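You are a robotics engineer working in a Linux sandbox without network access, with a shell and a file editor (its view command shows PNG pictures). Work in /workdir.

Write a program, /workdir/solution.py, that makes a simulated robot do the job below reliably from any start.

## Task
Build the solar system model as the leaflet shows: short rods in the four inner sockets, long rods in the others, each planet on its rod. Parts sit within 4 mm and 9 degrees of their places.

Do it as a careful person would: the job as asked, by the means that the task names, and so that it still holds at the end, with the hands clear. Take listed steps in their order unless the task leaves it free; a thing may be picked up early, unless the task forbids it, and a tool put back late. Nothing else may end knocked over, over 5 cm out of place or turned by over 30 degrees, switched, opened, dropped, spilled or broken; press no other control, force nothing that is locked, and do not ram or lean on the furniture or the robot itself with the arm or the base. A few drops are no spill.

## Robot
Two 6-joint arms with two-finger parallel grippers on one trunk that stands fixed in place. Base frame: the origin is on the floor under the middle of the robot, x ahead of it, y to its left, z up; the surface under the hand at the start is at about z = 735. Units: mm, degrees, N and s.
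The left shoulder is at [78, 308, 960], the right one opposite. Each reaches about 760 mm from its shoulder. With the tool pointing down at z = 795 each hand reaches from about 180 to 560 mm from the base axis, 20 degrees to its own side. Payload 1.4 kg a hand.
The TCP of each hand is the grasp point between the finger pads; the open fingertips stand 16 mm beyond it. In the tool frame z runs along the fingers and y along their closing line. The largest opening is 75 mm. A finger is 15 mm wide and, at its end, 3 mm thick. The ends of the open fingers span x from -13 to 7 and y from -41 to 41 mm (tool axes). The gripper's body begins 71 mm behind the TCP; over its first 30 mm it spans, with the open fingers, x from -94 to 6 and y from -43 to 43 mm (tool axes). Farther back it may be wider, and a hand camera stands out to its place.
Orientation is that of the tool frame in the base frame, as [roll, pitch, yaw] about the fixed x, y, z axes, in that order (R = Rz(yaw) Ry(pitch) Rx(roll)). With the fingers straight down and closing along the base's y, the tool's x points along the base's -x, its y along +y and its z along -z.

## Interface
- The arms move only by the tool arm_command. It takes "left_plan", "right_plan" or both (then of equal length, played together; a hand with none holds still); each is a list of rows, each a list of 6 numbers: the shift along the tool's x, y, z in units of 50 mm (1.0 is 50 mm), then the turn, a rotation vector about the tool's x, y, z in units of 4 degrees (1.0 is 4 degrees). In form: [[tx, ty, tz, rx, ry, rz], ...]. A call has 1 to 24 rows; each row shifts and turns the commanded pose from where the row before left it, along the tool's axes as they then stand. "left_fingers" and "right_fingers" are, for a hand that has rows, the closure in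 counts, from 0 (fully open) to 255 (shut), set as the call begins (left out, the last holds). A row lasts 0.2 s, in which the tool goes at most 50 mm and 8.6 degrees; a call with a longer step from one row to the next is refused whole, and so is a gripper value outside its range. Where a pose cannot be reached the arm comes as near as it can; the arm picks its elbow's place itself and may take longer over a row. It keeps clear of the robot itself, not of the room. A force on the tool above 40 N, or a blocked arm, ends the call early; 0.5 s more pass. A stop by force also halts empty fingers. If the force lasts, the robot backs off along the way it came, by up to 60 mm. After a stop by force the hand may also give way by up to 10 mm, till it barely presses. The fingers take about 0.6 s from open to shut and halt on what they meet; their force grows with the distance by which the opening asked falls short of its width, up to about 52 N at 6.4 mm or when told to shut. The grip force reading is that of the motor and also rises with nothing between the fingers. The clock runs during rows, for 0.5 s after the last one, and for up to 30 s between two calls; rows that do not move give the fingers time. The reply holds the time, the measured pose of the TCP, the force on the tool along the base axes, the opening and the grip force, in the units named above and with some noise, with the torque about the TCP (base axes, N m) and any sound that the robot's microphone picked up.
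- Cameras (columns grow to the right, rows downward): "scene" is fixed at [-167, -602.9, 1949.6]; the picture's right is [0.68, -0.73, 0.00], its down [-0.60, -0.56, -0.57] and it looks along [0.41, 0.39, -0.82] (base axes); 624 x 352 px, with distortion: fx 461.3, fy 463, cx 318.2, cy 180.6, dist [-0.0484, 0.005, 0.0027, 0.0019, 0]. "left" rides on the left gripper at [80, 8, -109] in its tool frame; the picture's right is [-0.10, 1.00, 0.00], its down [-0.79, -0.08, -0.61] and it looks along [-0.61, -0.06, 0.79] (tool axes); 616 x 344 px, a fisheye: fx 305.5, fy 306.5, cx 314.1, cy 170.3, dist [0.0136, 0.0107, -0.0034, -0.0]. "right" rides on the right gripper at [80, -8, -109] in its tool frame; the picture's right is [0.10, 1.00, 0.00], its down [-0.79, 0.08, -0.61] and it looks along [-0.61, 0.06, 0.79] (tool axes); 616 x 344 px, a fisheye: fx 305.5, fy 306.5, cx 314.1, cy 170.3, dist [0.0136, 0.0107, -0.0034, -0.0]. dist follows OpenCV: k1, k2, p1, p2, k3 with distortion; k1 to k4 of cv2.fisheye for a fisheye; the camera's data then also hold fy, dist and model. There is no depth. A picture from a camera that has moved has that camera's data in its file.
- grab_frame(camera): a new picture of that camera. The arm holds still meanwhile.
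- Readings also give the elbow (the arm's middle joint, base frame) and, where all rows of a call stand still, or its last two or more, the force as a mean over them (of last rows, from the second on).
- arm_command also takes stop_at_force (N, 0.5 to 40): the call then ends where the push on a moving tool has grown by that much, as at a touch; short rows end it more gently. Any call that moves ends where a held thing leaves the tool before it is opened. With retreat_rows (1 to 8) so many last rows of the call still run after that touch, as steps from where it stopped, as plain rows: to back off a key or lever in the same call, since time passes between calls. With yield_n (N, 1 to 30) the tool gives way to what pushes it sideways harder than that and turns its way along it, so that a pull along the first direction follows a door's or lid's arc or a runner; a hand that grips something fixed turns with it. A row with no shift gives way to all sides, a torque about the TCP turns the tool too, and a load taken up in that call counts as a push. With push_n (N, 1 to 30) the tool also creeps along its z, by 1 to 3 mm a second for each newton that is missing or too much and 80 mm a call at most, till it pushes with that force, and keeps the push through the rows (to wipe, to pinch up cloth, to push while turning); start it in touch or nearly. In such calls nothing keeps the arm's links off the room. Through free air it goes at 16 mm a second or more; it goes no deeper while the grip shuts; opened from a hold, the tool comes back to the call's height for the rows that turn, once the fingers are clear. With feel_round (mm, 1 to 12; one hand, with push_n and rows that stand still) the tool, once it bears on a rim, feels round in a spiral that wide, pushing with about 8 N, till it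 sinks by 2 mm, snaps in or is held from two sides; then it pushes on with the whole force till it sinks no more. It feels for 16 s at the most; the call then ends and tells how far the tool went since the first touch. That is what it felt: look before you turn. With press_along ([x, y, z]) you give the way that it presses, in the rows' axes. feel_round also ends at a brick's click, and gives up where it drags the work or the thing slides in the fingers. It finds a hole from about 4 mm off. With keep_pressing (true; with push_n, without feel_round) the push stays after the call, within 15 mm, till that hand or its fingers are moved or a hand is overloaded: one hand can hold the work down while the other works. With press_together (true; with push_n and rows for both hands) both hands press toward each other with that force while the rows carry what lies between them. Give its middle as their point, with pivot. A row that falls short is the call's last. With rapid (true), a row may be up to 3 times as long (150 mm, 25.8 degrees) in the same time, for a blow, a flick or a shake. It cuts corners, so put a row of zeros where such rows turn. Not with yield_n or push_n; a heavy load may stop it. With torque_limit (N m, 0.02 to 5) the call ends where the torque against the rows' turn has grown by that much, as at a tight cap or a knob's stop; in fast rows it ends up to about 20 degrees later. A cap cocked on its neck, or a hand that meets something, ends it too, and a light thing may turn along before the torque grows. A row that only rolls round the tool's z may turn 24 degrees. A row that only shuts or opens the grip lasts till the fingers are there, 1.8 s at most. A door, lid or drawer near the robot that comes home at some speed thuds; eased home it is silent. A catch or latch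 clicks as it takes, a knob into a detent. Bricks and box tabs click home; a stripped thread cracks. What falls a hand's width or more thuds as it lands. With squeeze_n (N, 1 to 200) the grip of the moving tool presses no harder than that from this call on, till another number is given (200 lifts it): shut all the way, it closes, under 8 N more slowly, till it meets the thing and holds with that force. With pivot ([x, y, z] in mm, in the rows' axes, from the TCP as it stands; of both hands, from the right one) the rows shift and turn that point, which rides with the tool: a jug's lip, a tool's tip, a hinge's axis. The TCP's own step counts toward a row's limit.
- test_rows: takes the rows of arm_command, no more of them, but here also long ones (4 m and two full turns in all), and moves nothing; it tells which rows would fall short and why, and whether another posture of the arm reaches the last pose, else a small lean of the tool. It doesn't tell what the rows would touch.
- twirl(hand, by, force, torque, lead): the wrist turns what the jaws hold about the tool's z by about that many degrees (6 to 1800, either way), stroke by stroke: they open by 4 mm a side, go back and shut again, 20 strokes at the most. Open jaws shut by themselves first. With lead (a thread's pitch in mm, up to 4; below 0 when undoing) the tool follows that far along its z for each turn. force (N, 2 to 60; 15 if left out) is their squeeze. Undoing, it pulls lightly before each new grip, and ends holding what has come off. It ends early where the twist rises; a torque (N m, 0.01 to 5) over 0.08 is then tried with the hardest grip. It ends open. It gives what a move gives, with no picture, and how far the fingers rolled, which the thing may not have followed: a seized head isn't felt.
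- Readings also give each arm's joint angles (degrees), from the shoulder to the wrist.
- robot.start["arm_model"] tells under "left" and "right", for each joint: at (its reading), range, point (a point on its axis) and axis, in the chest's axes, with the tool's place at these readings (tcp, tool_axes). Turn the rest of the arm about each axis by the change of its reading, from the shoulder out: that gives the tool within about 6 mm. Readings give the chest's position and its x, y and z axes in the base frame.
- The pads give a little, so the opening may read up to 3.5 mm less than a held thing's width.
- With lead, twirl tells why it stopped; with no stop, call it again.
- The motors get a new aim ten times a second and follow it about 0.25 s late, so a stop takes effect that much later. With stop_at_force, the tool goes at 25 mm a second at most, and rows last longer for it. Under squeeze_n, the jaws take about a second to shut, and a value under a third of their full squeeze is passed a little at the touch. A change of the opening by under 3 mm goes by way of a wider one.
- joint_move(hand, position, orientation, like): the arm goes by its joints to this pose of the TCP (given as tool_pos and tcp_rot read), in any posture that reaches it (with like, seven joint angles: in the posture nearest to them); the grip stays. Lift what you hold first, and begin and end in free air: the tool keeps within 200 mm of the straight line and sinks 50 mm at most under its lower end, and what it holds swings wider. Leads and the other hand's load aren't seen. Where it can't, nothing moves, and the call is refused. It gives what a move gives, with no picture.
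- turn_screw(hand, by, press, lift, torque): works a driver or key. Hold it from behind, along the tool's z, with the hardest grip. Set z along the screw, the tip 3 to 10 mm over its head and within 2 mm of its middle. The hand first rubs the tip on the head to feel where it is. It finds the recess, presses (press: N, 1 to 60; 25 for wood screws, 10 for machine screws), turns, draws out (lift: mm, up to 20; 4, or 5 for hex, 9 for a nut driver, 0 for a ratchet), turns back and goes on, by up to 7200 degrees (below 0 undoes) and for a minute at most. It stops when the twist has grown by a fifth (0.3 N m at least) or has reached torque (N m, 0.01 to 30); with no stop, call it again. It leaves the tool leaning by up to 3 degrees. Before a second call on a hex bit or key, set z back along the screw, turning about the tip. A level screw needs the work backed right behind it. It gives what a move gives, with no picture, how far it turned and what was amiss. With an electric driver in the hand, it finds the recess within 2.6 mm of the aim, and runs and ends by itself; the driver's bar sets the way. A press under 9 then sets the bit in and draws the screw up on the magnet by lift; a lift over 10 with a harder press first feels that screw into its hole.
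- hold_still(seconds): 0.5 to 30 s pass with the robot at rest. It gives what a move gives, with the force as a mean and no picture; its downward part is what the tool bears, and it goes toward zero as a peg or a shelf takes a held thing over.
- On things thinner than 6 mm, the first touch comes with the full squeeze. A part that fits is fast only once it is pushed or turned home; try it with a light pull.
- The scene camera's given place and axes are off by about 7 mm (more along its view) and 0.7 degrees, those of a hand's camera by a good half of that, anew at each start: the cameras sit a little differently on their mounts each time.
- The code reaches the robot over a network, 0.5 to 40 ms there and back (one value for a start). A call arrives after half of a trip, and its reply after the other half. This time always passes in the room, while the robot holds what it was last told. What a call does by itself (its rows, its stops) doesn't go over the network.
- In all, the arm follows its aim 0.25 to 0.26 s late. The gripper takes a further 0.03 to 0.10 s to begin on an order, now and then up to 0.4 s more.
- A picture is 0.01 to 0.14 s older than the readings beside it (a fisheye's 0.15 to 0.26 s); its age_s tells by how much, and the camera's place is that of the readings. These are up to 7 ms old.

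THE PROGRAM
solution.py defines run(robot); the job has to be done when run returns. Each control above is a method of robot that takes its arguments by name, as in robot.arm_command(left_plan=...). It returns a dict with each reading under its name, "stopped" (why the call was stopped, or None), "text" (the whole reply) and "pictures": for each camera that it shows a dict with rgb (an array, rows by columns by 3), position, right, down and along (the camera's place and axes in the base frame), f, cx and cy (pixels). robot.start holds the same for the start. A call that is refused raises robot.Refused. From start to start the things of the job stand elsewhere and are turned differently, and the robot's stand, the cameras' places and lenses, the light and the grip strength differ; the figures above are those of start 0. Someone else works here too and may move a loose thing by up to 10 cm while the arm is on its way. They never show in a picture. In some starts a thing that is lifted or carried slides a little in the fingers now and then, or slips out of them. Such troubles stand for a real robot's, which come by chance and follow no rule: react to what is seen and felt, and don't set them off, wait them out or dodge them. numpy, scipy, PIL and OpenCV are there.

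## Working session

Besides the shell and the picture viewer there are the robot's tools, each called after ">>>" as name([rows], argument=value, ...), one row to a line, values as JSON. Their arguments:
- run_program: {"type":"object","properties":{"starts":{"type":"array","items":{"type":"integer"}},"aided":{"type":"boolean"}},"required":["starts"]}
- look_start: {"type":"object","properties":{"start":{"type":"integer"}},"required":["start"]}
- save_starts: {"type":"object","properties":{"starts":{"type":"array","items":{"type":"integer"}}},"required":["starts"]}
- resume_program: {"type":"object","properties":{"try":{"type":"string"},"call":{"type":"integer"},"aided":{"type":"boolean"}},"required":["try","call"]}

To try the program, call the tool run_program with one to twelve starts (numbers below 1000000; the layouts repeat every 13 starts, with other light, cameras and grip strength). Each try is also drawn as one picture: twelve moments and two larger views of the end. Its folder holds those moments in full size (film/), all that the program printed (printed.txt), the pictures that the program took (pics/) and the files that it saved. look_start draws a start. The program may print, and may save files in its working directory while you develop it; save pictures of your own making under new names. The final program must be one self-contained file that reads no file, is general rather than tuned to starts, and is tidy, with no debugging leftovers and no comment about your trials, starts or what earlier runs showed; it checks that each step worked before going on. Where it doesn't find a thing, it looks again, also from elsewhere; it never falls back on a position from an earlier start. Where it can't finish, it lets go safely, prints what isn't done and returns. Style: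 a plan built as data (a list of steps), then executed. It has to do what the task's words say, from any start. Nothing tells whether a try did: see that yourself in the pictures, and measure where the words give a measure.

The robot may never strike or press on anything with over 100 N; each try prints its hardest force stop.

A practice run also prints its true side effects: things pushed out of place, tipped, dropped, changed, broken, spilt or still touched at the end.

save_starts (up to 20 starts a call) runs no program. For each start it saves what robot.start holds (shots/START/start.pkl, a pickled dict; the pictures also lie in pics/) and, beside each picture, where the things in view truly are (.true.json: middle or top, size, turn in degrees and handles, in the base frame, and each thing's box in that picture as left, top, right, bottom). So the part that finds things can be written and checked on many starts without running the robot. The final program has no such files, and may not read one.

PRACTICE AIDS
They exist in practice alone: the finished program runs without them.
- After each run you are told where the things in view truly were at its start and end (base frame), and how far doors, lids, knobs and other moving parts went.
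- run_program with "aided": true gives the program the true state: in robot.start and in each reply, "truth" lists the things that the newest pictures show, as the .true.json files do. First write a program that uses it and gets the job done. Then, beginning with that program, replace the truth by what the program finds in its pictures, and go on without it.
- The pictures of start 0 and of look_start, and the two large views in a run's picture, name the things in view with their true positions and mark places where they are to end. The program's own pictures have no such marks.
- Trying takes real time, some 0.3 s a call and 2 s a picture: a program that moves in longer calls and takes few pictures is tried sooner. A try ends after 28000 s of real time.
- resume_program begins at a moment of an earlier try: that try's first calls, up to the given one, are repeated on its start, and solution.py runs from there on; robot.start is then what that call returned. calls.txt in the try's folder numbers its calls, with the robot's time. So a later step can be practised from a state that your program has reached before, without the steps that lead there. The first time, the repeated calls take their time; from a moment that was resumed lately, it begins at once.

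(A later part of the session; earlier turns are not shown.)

View /workdir/v/a.png

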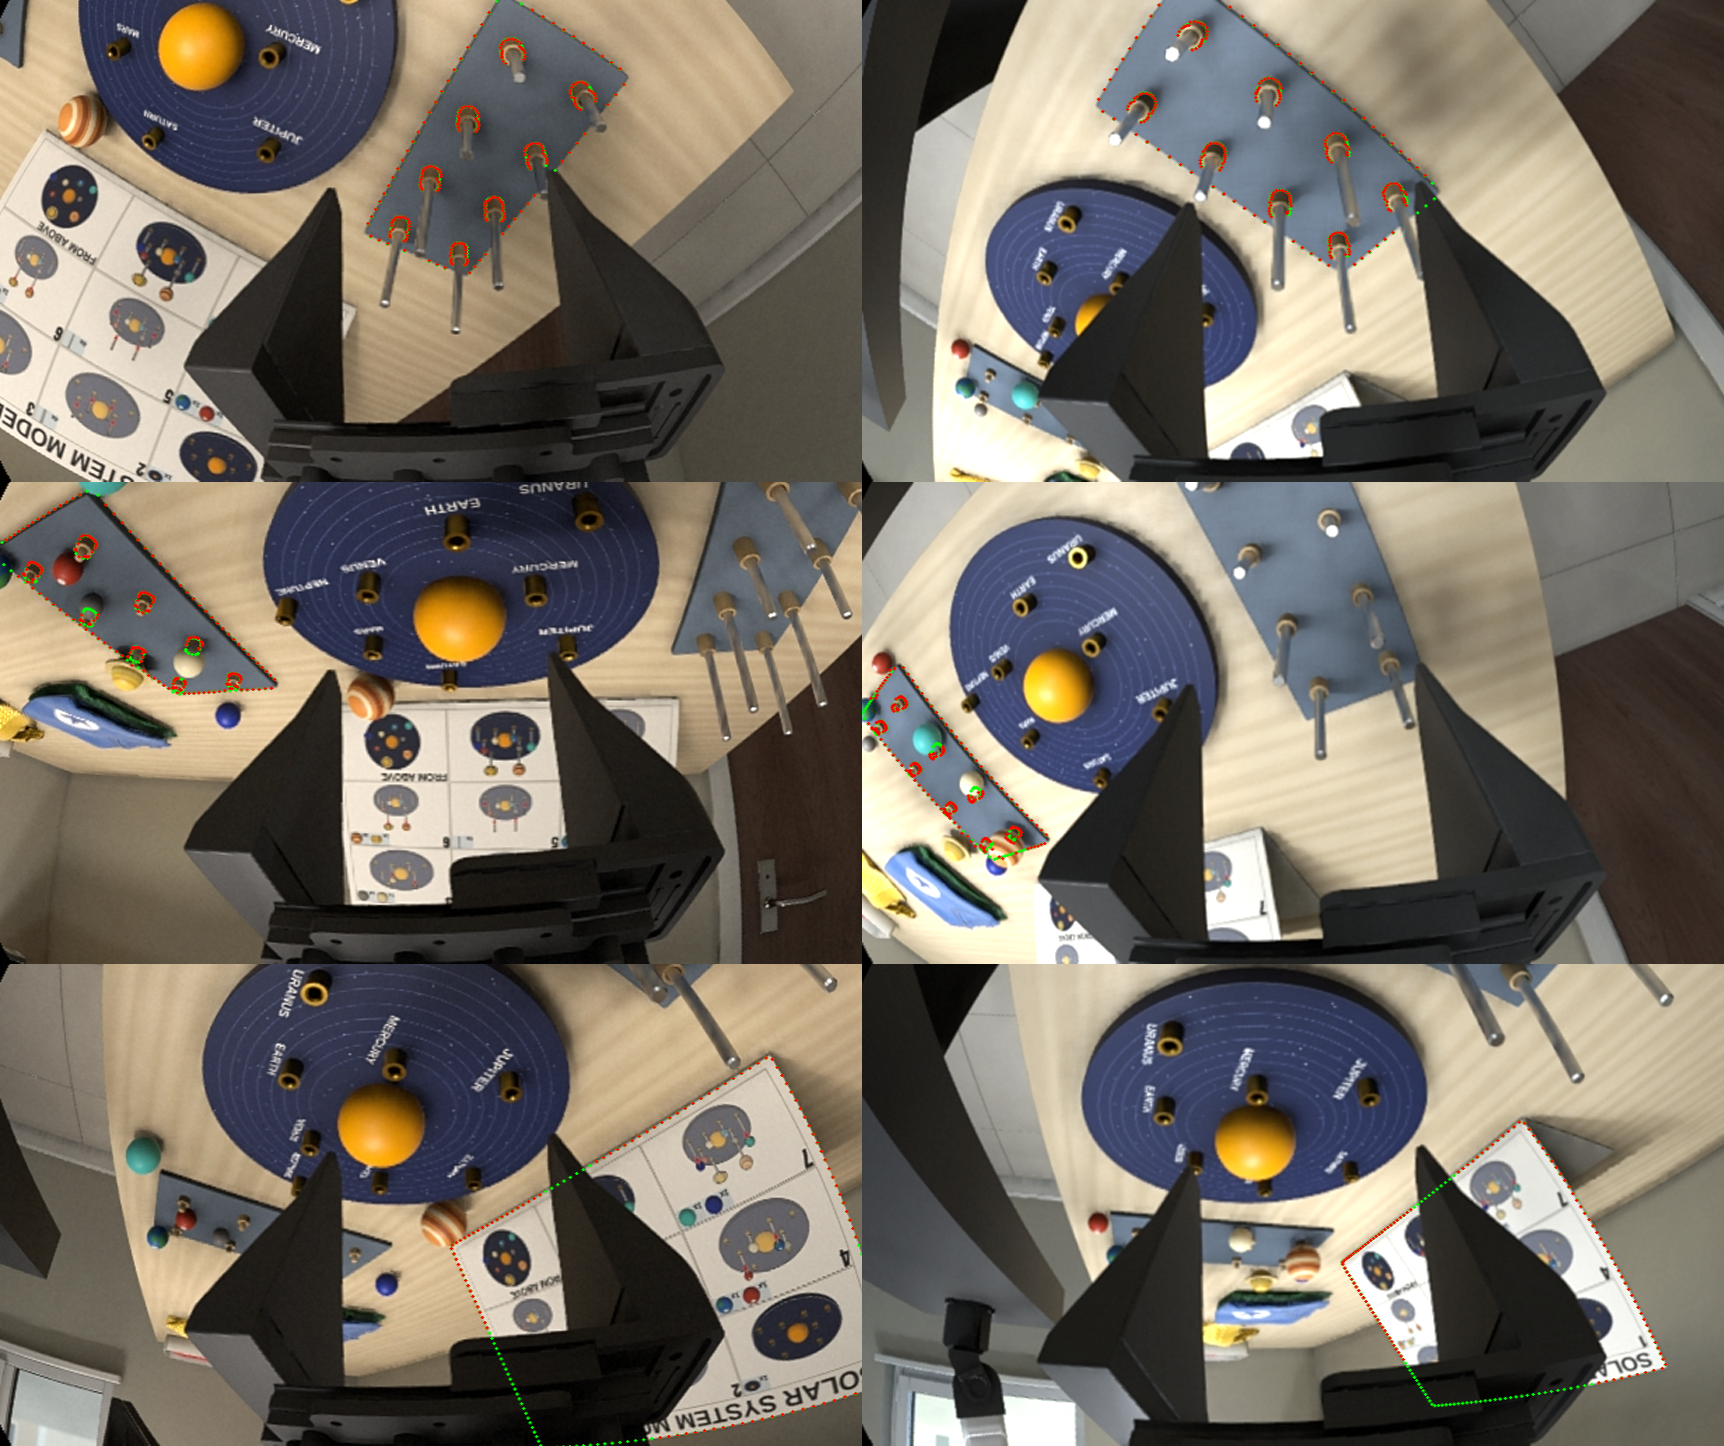

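```bash
cd /workdir; ls; ls dev src runs; wc -l src/*.py dev/*.py; cat src/a_geometry.py
```

```text
dev
mont.py
pics
runs
shots
solution.py
src
start0
tt.py
v
dev:
base0.py
f1.py
f2.py
k1.py
lib.py
m1.py
m2.py
m3.py
m4.py
m5.py
m6.py
mounts.pkl
p2.py
p3.py
poses.pkl
r1.py
r2.py

runs:
002_start12
003_start0
004_start0
004_start5
004_start7
005_start0
005_start5

src:
a_geometry.py
b_edges.py
c_kinematics.py
d_estimate.py
  157 src/a_geometry.py
  167 src/b_edges.py
   93 src/c_kinematics.py
  113 src/d_estimate.py
   39 dev/base0.py
   13 dev/f1.py
   68 dev/f2.py
   19 dev/k1.py
   16 dev/lib.py
   13 dev/m1.py
   79 dev/m2.py
   38 dev/m3.py
   29 dev/m4.py
   57 dev/m5.py
   12 dev/m6.py
   25 dev/p2.py
   27 dev/p3.py
   32 dev/r1.py
   70 dev/r2.py
 1067 total
"""Builds the solar system model: rods into the sockets of the base, then each planet on its rod."""
import itertools
import math

import cv2
import numpy as np
from scipy import ndimage

UP = np.array([0.0, 0.0, 1.0])


# ---------------------------------------------------------------- geometry

def unit(v):
    v = np.asarray(v, float)
    return v / np.maximum(np.linalg.norm(v, axis=-1, keepdims=True), 1e-12)


def norm(v):
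    return float(np.linalg.norm(v))


def rot(v):
    """Rotation matrix of a rotation vector."""
    return cv2.Rodrigues(np.asarray(v, float))[0]


def rotvec(R):
    v = 0.5 * np.array([R[2, 1] - R[1, 2], R[0, 2] - R[2, 0], R[1, 0] - R[0, 1]])
    s, c = norm(v), 0.5 * (np.trace(R) - 1)
    if s > 1e-3 or c > 0:
        return v * (math.atan2(s, c) / s if s > 1e-12 else 1.0)
    return cv2.Rodrigues(R)[0].ravel()


def turn(axis, degrees):
    return rot(np.asarray(axis, float) * math.radians(degrees))


def angle(a, b):
    return math.degrees(math.acos(np.clip(unit(a) @ unit(b), -1, 1)))


def swing(a, b):
    """The smallest rotation that takes direction a to direction b."""
    return turn(unit(np.cross(a, b)), angle(a, b))


def across(a):
    """Two unit vectors that are square to a and to each other."""
    u = unit(np.cross(a, UP if abs(unit(a)[2]) < 0.9 else [1.0, 0.0, 0.0]))
    return u, np.cross(unit(a), u)


def frame(R, p):
    T = np.eye(4)
    T[:3, :3], T[:3, 3] = R, p
    return T


def inv(T):
    return frame(T[:3, :3].T, -T[:3, :3].T @ T[:3, 3])


def carry(T, points):
    return np.asarray(points, float) @ T[:3, :3].T + T[:3, 3]


def shifted(T, d):
    return frame(T[:3, :3], T[:3, 3] + d)


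def nudged(T, d):
    """T shifted by d[:3] and turned about its own origin by d[3:], both in the outer axes."""
    return frame(rot(d[3:]) @ T[:3, :3], T[:3, 3] + d[:3])


def gap(A, B):
    """The nudge that takes pose B to pose A."""
    return np.concatenate([A[:3, 3] - B[:3, 3], rotvec(A[:3, :3] @ B[:3, :3].T)])


def from_euler(angles):
    return turn(UP, angles[2]) @ turn([0, 1, 0], angles[1]) @ turn([1, 0, 0], angles[0])


def aimed(yaw, pitch, roll=0.0):
    """Tool axes: fingers down, leaned forward by pitch towards the heading yaw, rolled about the fingers."""
    return turn(UP, yaw) @ turn([0, 1, 0], -pitch) @ np.diag([-1.0, 1.0, -1.0]) @ turn(UP, roll)


class Picture:
    """A camera picture with its lens; points and rays are in the camera's axes."""

    def __init__(self, data):
        self.rgb = np.asarray(data["rgb"], np.float32)
        self.size = np.array(self.rgb.shape[1::-1])
        self.focal = np.array([data["f"], data.get("fy", data["f"])], float)
        self.middle = np.array([data["cx"], data["cy"]], float)
        self.dist = np.asarray(data.get("dist", np.zeros(5)), float)
        self.fisheye = data.get("model") == "fisheye"
        u, _, vt = np.linalg.svd(np.column_stack([data["right"], data["down"], data["along"]]))
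        self.given = frame(u @ vt, data["position"])
        self.pose = self.given

    def _bend(self, theta):
        k, t = self.dist, theta * theta
        return theta * (1 + t * (k[0] + t * (k[1] + t * (k[2] + t * k[3]))))

    def _distort(self, xy):
        k1, k2, p1, p2, k3 = self.dist[:5]
        x, y = xy[..., 0], xy[..., 1]
        r2 = np.minimum(x * x + y * y, 2.0)
        radial = 1 + r2 * (k1 + r2 * (k2 + r2 * k3))
        return np.stack([x * radial + 2 * p1 * x * y + p2 * (r2 + 2 * x * x),
                         y * radial + p1 * (r2 + 2 * y * y) + 2 * p2 * x * y], -1)

    def pixels(self, points):
        P = np.asarray(points, float)
        if self.fisheye:
            r = np.maximum(np.hypot(P[..., 0], P[..., 1]), 1e-9)
            xy = P[..., :2] * (self._bend(np.minimum(np.arctan2(r, P[..., 2]), 1.6)) / r)[..., None]
        else:
            xy = self._distort(P[..., :2] / np.maximum(P[..., 2:], 1e-3))
        return xy * self.focal + self.middle

    def rays(self, pixels):
        seen = (np.asarray(pixels, float) - self.middle) / self.focal
        if self.fisheye:
            r = np.maximum(np.linalg.norm(seen, axis=-1), 1e-9)
            theta = r.copy()
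            for _ in range(8):
                theta = theta + 0.9 * (r - self._bend(theta))
            return np.concatenate([seen * (np.sin(theta) / r)[..., None], np.cos(theta)[..., None]], -1)
        xy = seen.copy()
        for _ in range(8):
            xy = xy + seen - self._distort(xy)
        return unit(np.concatenate([xy, np.ones_like(xy[..., :1])], -1))

    def project(self, points):
        """Pixels of points of the room."""
        return self.pixels(carry(inv(self.pose), points))

    def on_plane(self, pixels, z):
        """Where the rays of these pixels meet the level plane at height z."""
        d = self.rays(pixels) @ self.pose[:3, :3].T
        return self.pose[:3, 3] + d * ((z - self.pose[2, 3]) / np.minimum(d[..., 2:], -1e-3))

    def inside(self, pixels, margin=0):
        return np.all((pixels >= margin) & (pixels <= self.size - 1 - margin), axis=-1)

    def sample(self, pixels, image=None):
        image = self.rgb if image is None else image
        p = np.asarray(pixels, np.float32)
        grid = p.reshape(p.shape[0], -1, 2)
        out = cv2.remap(image, grid, None, cv2.INTER_LINEAR, borderMode=cv2.BORDER_REPLICATE)
        return out.reshape(p.shape[:-1] + image.shape[2:])
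```

```bash
cd /workdir; cat src/b_edges.py src/c_kinematics.py src/d_estimate.py
```

```text
# ---------------------------------------------------------------- outlines and edges

class Outline:
    """Points on the visible outline of a thing, each with its tangent and its outward direction."""

    def __init__(self, points, tangents, outward, part=0):
        self.points = np.asarray(points, float).reshape(-1, 3)
        self.tangents = np.broadcast_to(tangents, self.points.shape)
        self.outward = np.broadcast_to(outward, self.points.shape)
        self.part = np.broadcast_to(part, len(self.points))

    def __len__(self):
        return len(self.points)

    def __getitem__(self, keep):
        return Outline(self.points[keep], self.tangents[keep], self.outward[keep], self.part[keep])

    def flipped(self):
        return Outline(self.points, self.tangents, -self.outward, self.part)


def joined(outlines):
    return Outline(*(np.concatenate([getattr(o, name) for o in outlines])
                     for name in ("points", "tangents", "outward", "part")))


def circle(middle, axis, radius, count, part=0):
    u, v = across(axis)
    a = (np.arange(count) + 0.5)[:, None] * (2 * np.pi / count)
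    out = np.cos(a) * u + np.sin(a) * v
    return Outline(middle + radius * out, np.cross(unit(axis), out), out, part)


def segment(a, b, outward, count, part=0):
    a, b = np.asarray(a, float), np.asarray(b, float)
    s = (np.arange(count) + 0.5)[:, None] / count
    return Outline(a + s * (b - a), unit(b - a), unit(outward), part)


def ball_outline(eye, middle, radius, count, part=0):
    sight = np.asarray(eye) - middle
    k = min(radius / norm(sight), 0.99)
    return circle(middle + unit(sight) * radius * k, sight, radius * math.sqrt(1 - k * k), count, part)


def post_outline(eye, foot, top, radius, round_count, side_count, part=0):
    """The outline of a cylinder, as its foot's arc, its two sides and its top's arc."""
    foot, top = np.asarray(foot, float), np.asarray(top, float)
    axis = unit(top - foot)
    sight = eye - foot
    flat = sight - axis * (sight @ axis)
    k = min(radius / max(norm(flat), 1e-6), 1.0)
    arcs = []
    for end, way in ((foot, -axis), (top, axis)):
        ring = circle(end, axis, radius, round_count, part)
        near = ring.outward @ unit(flat) > k
        arcs.append(ring[~near if (eye - end) @ way > 0 else near])
    sides = []
    for sign in (1, -1):
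        out = k * unit(flat) + sign * math.sqrt(1 - k * k) * np.cross(axis, unit(flat))
        sides.append(segment(foot + radius * out, top + radius * out, out, side_count if k < 1 else 0, part))
    return arcs[0], joined(sides), arcs[1]


def hidden(eye, points, solids):
    """Which points lie behind one of the solids, each a capsule (end, end, radius)."""
    mask = np.zeros(len(points), bool)
    length = np.linalg.norm(points - eye, axis=1)
    d = (points - eye) / length[:, None]
    for a, b, radius in solids:
        e, w = b - a, a - eye
        de, dw = d @ e, d @ w
        s = np.clip((de * dw - e @ w) / np.maximum(e @ e - de * de, 1e-6), 0, 1)
        t = np.clip(dw + s * de, 0, length)
        mask |= np.linalg.norm(w + s[:, None] * e - t[:, None] * d, axis=1) < radius
    return mask


def find_edges(picture, to_camera, outline, reach, likeness=None, blocked=None):
    """Looks along the normal of each outline point for the edge in the picture.

    likeness is an image that is 1 inside the outline and 0 outside. Returns the outline points that
    found an edge, the edges' pixels, their normals, and how many points were in view.
    """
    P = carry(to_camera, outline.points)
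    R = to_camera[:3, :3]
    at = picture.pixels(P)
    along = unit(picture.pixels(P + 0.2 * outline.tangents @ R.T) - at)
    normal = np.stack([-along[:, 1], along[:, 0]], 1)
    side = np.sum(normal * (picture.pixels(P + 0.2 * outline.outward @ R.T) - at), 1)
    normal *= np.where(side < 0, -1, 1)[:, None]
    keep = picture.inside(at, 3) & (P[:, 2] > 5)
    if blocked is not None and len(at):
        keep &= picture.sample(at, blocked) < 0.5
    outline, at, along, normal = outline[keep], at[keep], along[keep], normal[keep]
    if not len(at):
        return outline, at, normal, 0
    s = np.arange(-reach - 3, reach + 3.01, 0.5)
    line = at[:, None] + s[None, :, None] * normal[:, None]
    colours = sum(picture.sample(line + k * along[:, None]) for k in (-0.8, 0, 0.8)) / 3
    slope = np.linalg.norm(ndimage.gaussian_filter1d(colours, 1.4, axis=1, order=1), axis=2) * 2
    score = slope / (slope + 6.0)
    if likeness is not None:
        like = ndimage.uniform_filter1d(picture.sample(line, likeness), 3, axis=1)
        score = score * np.clip(np.roll(like, 5, 1) - np.roll(like, -5, 1), 0, 1)
    peak = (slope >= np.roll(slope, 1, 1)) & (slope > np.roll(slope, -1, 1)) & (np.abs(s) <= reach)
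    score = score * peak * picture.inside(line, 2)
    if blocked is not None:
        score = score * (picture.sample(line, blocked) < 0.5)
    best = np.argmax(score * np.exp(-0.5 * (s / (1.2 * reach)) ** 2), 1).clip(1, len(s) - 2)
    n = np.arange(len(at))
    a, b, c = slope[n, best - 1], slope[n, best], slope[n, best + 1]
    offset = s[best] + 0.25 * (c - a) / np.maximum(2 * b - a - c, 1e-6)
    good = score[n, best] > 0.15
    return outline[good], (at + offset[:, None] * normal)[good], normal[good], len(at)


def pixel_slopes(picture, P, normals):
    """How far each point's image moves along its normal as the point moves in the camera's axes."""
    at = picture.pixels(P)
    return np.stack([np.sum((picture.pixels(P + 0.05 * e) - at) * normals, 1) / 0.05 for e in np.eye(3)], 1)


class Fit:
    """A thing's pose in the camera's axes, what the edges tell about it, and how many of them agree."""

    def __init__(self, pose, seen=0, parts=(), information=None, pull=None):
        self.pose, self.seen, self.parts = pose, seen, np.asarray(parts, int)
        self.information = np.zeros((6, 6)) if information is None else information
        self.pull = np.zeros(6) if pull is None else pull
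        self.hits = len(self.parts)
        self.share = self.hits / max(seen, 1)


def fit_pose(picture, guess, spread, outline_of, reaches, likeness=None, blocked=None):
    """Fits a thing's pose in the camera's axes to the edges in a picture.

    spread is the covariance of the guess (as a nudge), outline_of gives the thing's outline for an
    eye in the thing's own axes, and reaches are the search distances of the rounds, in pixels.
    """
    pose, prior = guess, np.linalg.inv(spread)
    fit = Fit(pose)
    for reach in reaches:
        found, pixels, normals, seen = find_edges(picture, pose, outline_of(inv(pose)[:3, 3]), reach,
                                                  likeness, blocked)
        if len(found) < 4:
            return Fit(pose, seen)
        width = max(0.7, reach / 2)
        for scale in (2 * width, width, width, width):
            P = carry(pose, found.points)
            miss = np.sum((pixels - picture.pixels(P)) * normals, 1)
            slopes = pixel_slopes(picture, P, normals)
            J = np.hstack([slopes, np.cross(P - pose[:3, 3], slopes)])
            w = (1 + (miss / scale) ** 2) ** -2 / scale ** 2
            information, pull = J.T @ (J * w[:, None]), J.T @ (w * miss)
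            step = np.linalg.solve(information + prior, pull + prior @ gap(guess, pose))
            pose = nudged(pose, step)
        fit = Fit(pose, seen, found.part[np.abs(miss) < 1.0], information, pull - information @ step)
    return fit


def chroma(rgb):
    """Colour without its brightness."""
    logs = np.log(np.asarray(rgb, np.float32) + 6.0)
    return np.stack([logs[..., 0] - logs[..., 2], logs[..., 1] - 0.5 * (logs[..., 0] + logs[..., 2])], -1)


# ---------------------------------------------------------------- the arms' kinematics

JOINTS = [0, 1, 3, 4, 5, 6]


def spin(axis, radians):
    """Rotation matrices about one axis, for an array of angles."""
    K = np.cross(np.eye(3), axis)
    a = np.asarray(radians)[..., None, None]
    return np.eye(3) + np.sin(a) * K + (1 - np.cos(a)) * (K @ K)


def wrap(radians):
    return (radians + np.pi) % (2 * np.pi) - np.pi


class Chain:
    """One arm as its motors report it: a turntable, three joints in a plane, a side joint and a roll."""

    def __init__(self, model, chest):
        self.at = np.radians(np.array(model["at"], float)[JOINTS])
        self.limits = np.radians(np.array(model["range"], float)[JOINTS])
        self.points = np.array(model["point"], float)[JOINTS] + chest
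        self.axes = unit(np.array(model["axis"], float)[JOINTS])
        u, _, vt = np.linalg.svd(np.array(model["tool_axes"], float).T)
        self.rest = frame(u @ vt, np.array(model["tcp"], float) + chest)
        self.foot = self.points[0]
        self.ahead = unit(np.cross(self.axes[1], UP))
        self.wrist = self.points[5] + self.axes[5] * ((self.points[4] - self.points[5]) @ self.axes[5])
        self.wrist_in_tool = carry(inv(self.rest), self.wrist)
        upper, lower = (self._flat(self.points[i + 1] - self.points[i]) for i in (1, 2))
        straight = self.at[2] + np.angle(lower / upper)
        self.limits[2, 0] = max(self.limits[2, 0], straight + math.radians(8))

    def forward(self, q):
        """The tool's pose, and the matrix that turns joint steps into a nudge of the tool."""
        T, points, axes = np.eye(4), [], []
        for point, axis, change in zip(self.points, self.axes, q - self.at):
            points.append(carry(T, point))
            axes.append(T[:3, :3] @ axis)
            R = rot(axis * change)
            T = T @ frame(R, point - R @ point)
        T = T @ self.rest
        return T, np.hstack([np.cross(axes, T[:3, 3] - np.array(points)), axes]).T

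    def _flat(self, v):
        return v @ self.ahead + 1j * v[..., 2]

    def inverse(self, R, p):
        """Joint angles for arrays of tool poses; a pose out of reach gets a straight elbow."""
        wrist = p + R @ self.wrist_in_tool - self.foot
        heading = wrap(np.arctan2(wrist[:, 1], wrist[:, 0]) - math.atan2(self.ahead[1], self.ahead[0]))
        back = spin(UP, -heading)
        R, wrist = back @ R, np.einsum("nij,nj->ni", back, wrist)
        shoulder, elbow, knuckle, rest_wrist = (self._flat(v - self.foot) for v in (*self.points[1:4], self.wrist))
        last = self._flat(R[:, :, 2])
        last = last / np.maximum(np.abs(last), 1e-9) * abs(rest_wrist - knuckle)
        reach = self._flat(wrist) - last - shoulder
        upper, lower = elbow - shoulder, knuckle - elbow
        cosine = (abs(upper) ** 2 + np.abs(reach) ** 2 - abs(lower) ** 2) / (2 * abs(upper) * np.abs(reach))
        first = reach / np.abs(reach) * abs(upper) * np.exp(1j * np.arccos(np.clip(cosine, -1, 1)))
        a, b, c = (-np.angle(now / then) for now, then in
                   ((first, upper), (reach - first, lower), (last, rest_wrist - knuckle)))
        local = spin(self.axes[1], -c) @ R
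        side, z0 = self.axes[4], self.rest[:3, 2]
        lean = np.arctan2(np.cross(z0, local[:, :, 2]) @ side, local[:, :, 2] @ z0)
        x = np.einsum("nij,nj->ni", spin(side, -lean), local[:, :, 0])
        roll = np.arctan2(np.cross(self.rest[:3, 0], x) @ self.axes[5], x @ self.rest[:3, 0])
        q = self.at + np.stack([heading * self.axes[0][2], a, b - a, c - b, lean, roll], 1)
        middle = self.limits.mean(1)
        return middle + wrap(q - middle)

    def room(self, q):
        """How far, in degrees, these joint angles stay from the nearest end."""
        return np.degrees(np.minimum(q - self.limits[:, 0], self.limits[:, 1] - q).min(-1))

    def solve(self, T):
        """Exact joint angles for one tool pose."""
        q = self.inverse(T[None, :3, :3], T[None, :3, 3])[0]
        for _ in range(2):
            now, J = self.forward(q)
            q = q + np.clip(np.linalg.lstsq(J, gap(T, now), rcond=1e-7)[0], -0.01, 0.01)
        return q

    def loads(self, q):
        """The weight's torque on the three joints of the arm's plane, roughly, in N m."""
        change = np.cumsum((q - self.at)[..., 1:4], axis=-1)
        ends = (self.points[2], self.points[3], self.rest[:3, 3] - 100 * self.rest[:3, 2])
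        links = np.array([self._flat(b - a) for a, b in zip(self.points[1:4], ends)])
        moments = (links * np.exp(-1j * change)).real * [0.030, 0.018, 0.011]
        return np.cumsum(moments[..., ::-1], axis=-1)[..., ::-1]


# ---------------------------------------------------------------- where the hands and the fixtures truly are

TABLE = 735.0
HANDS = ("left", "right")
DEGREE = math.pi / 180


class Estimate:
    """A Kalman filter over the arms' errors and the places of the flat things that stand on the table.

    An arm has joint offsets, a shift, sag under weight, a small error of its camera's mount and a
    passing error (backlash) that fades as it moves. A fixture has x, y and its turn.
    """

    OFFSET, SHIFT, SAG, MOUNT, PASSING = slice(0, 6), slice(6, 9), slice(9, 12), slice(12, 18), slice(18, 24)
    PASSING_SPREAD = np.array([0.8] * 3 + [0.15 * DEGREE] * 3)
    ARM_SPREAD = np.concatenate([np.array([1.0, 1.5, 1.5, 4.0, 2.5, 2.0]) * DEGREE, [15.0] * 3,
                                 np.array([0.1, 0.3, 0.6]) * DEGREE, [0.4] * 3, [0.2 * DEGREE] * 3, PASSING_SPREAD])
    EDGE_FLOOR = np.diag([0.15] * 3 + [0.06 * DEGREE] * 3) ** 2

    def __init__(self, chains):
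        self.chains = chains
        self.index = {hand: np.arange(24) + 24 * i for i, hand in enumerate(HANDS)}
        self.x = np.zeros(48)
        self.P = np.diag(np.tile(self.ARM_SPREAD, 2) ** 2)
        self.mount = {}
        self.last_q = {}

    def knows(self, name):
        return name in self.index

    def put(self, name, pose):
        """Enters a fixture anew, forgetting where it was."""
        if name not in self.index:
            self.index[name] = np.arange(3) + len(self.x)
            self.x, self.P = np.pad(self.x, (0, 3)), np.pad(self.P, (0, 3))
        i = self.index[name]
        self.x[i] = pose[0, 3], pose[1, 3], math.atan2(pose[1, 0], pose[0, 0])
        self.P[i, :] = self.P[:, i] = 0
        self.loosen(name, 40.0, 10.0)

    def loosen(self, name, mm, degrees):
        i = self.index[name]
        self.P[i, i] += np.array([mm, mm, degrees * DEGREE]) ** 2

    def fixture(self, name, x=None):
        px, py, yaw = (self.x if x is None else x)[self.index[name]]
        return frame(rot(UP * yaw), [px, py, TABLE])

    def joint_errors(self, hand, q, x=None):
        e = (self.x if x is None else x)[self.index[hand]]
        errors = np.zeros(np.shape(q)) + e[self.OFFSET]
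        errors[..., 1:4] += e[self.SAG] * self.chains[hand].loads(q)
        return errors

    def shift(self, hand):
        return self.x[self.index[hand]][self.SHIFT]

    def true_tool(self, hand, read, x=None):
        """The true pose of the tool for a read one, and its slopes along the arm's errors."""
        chain, e = self.chains[hand], (self.x if x is None else x)[self.index[hand]]
        q = chain.solve(read)
        T, J = chain.forward(q + self.joint_errors(hand, q, x))
        T = shifted(T @ inv(chain.forward(q)[0]) @ read, e[self.SHIFT])
        own = np.kron(np.eye(2), T[:3, :3])
        T = nudged(T, own @ e[self.MOUNT] + e[self.PASSING])
        return T, np.hstack([J, np.eye(6, 3), J[:, 1:4] * chain.loads(q), own, np.eye(6)])

    def reading_for(self, hand, T):
        """The pose that the motors read when the tool is truly at T."""
        chain = self.chains[hand]
        q = chain.solve(shifted(T, -self.shift(hand)))
        read = chain.forward(q - self.joint_errors(hand, q))[0]
        for _ in range(3):
            read = nudged(read, gap(T, self.true_tool(hand, read)[0]))
        return read

    def moved(self, hand, read):
        """Lets the passing error fade by how far the arm went since its last picture."""
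        q = self.chains[hand].solve(read)
        way = np.degrees(np.abs(q - self.last_q.get(hand, q)).max())
        self.last_q[hand] = q
        keep = math.exp(-way / 25) * (1 - 0.15 * min(way / 0.5, 1))
        i = self.index[hand][self.PASSING]
        self.x[i] *= keep
        self.P[i, :] *= keep
        self.P[:, i] *= keep
        self.P[i, i] += (1 - keep * keep) * self.PASSING_SPREAD ** 2

    def expected(self, hand, read, name, x=None):
        """A fixture's pose in the hand camera's axes, and its slopes along the state."""
        T, J = self.true_tool(hand, read, x)
        eye, thing = inv(T @ self.mount[hand]), self.fixture(name, x)
        lever = np.eye(6)
        lever[:3, 3:] = np.cross(np.eye(3), T[:3, 3] - thing[:3, 3])
        H = np.zeros((6, len(self.x)))
        H[:, self.index[hand]] = -lever @ J
        H[:, self.index[name]] = np.eye(6)[:, [0, 1, 5]]
        return eye @ thing, np.kron(np.eye(2), eye[:3, :3]) @ H

    def update(self, hand, read, name, fit):
        soften = np.linalg.inv(np.eye(6) + fit.information @ self.EDGE_FLOOR)
        information, pull = soften @ fit.information, soften @ fit.pull
        x = self.x
        for _ in range(3):
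            pose, H = self.expected(hand, read, name, x)
            gain = self.P @ H.T @ np.linalg.inv(np.eye(6) + information @ H @ self.P @ H.T)
            x = self.x + gain @ (pull + information @ (gap(fit.pose, pose) + H @ (x - self.x)))
        self.x = x
        self.P = self.P - gain @ information @ H @ self.P
        self.P = 0.5 * (self.P + self.P.T)
```

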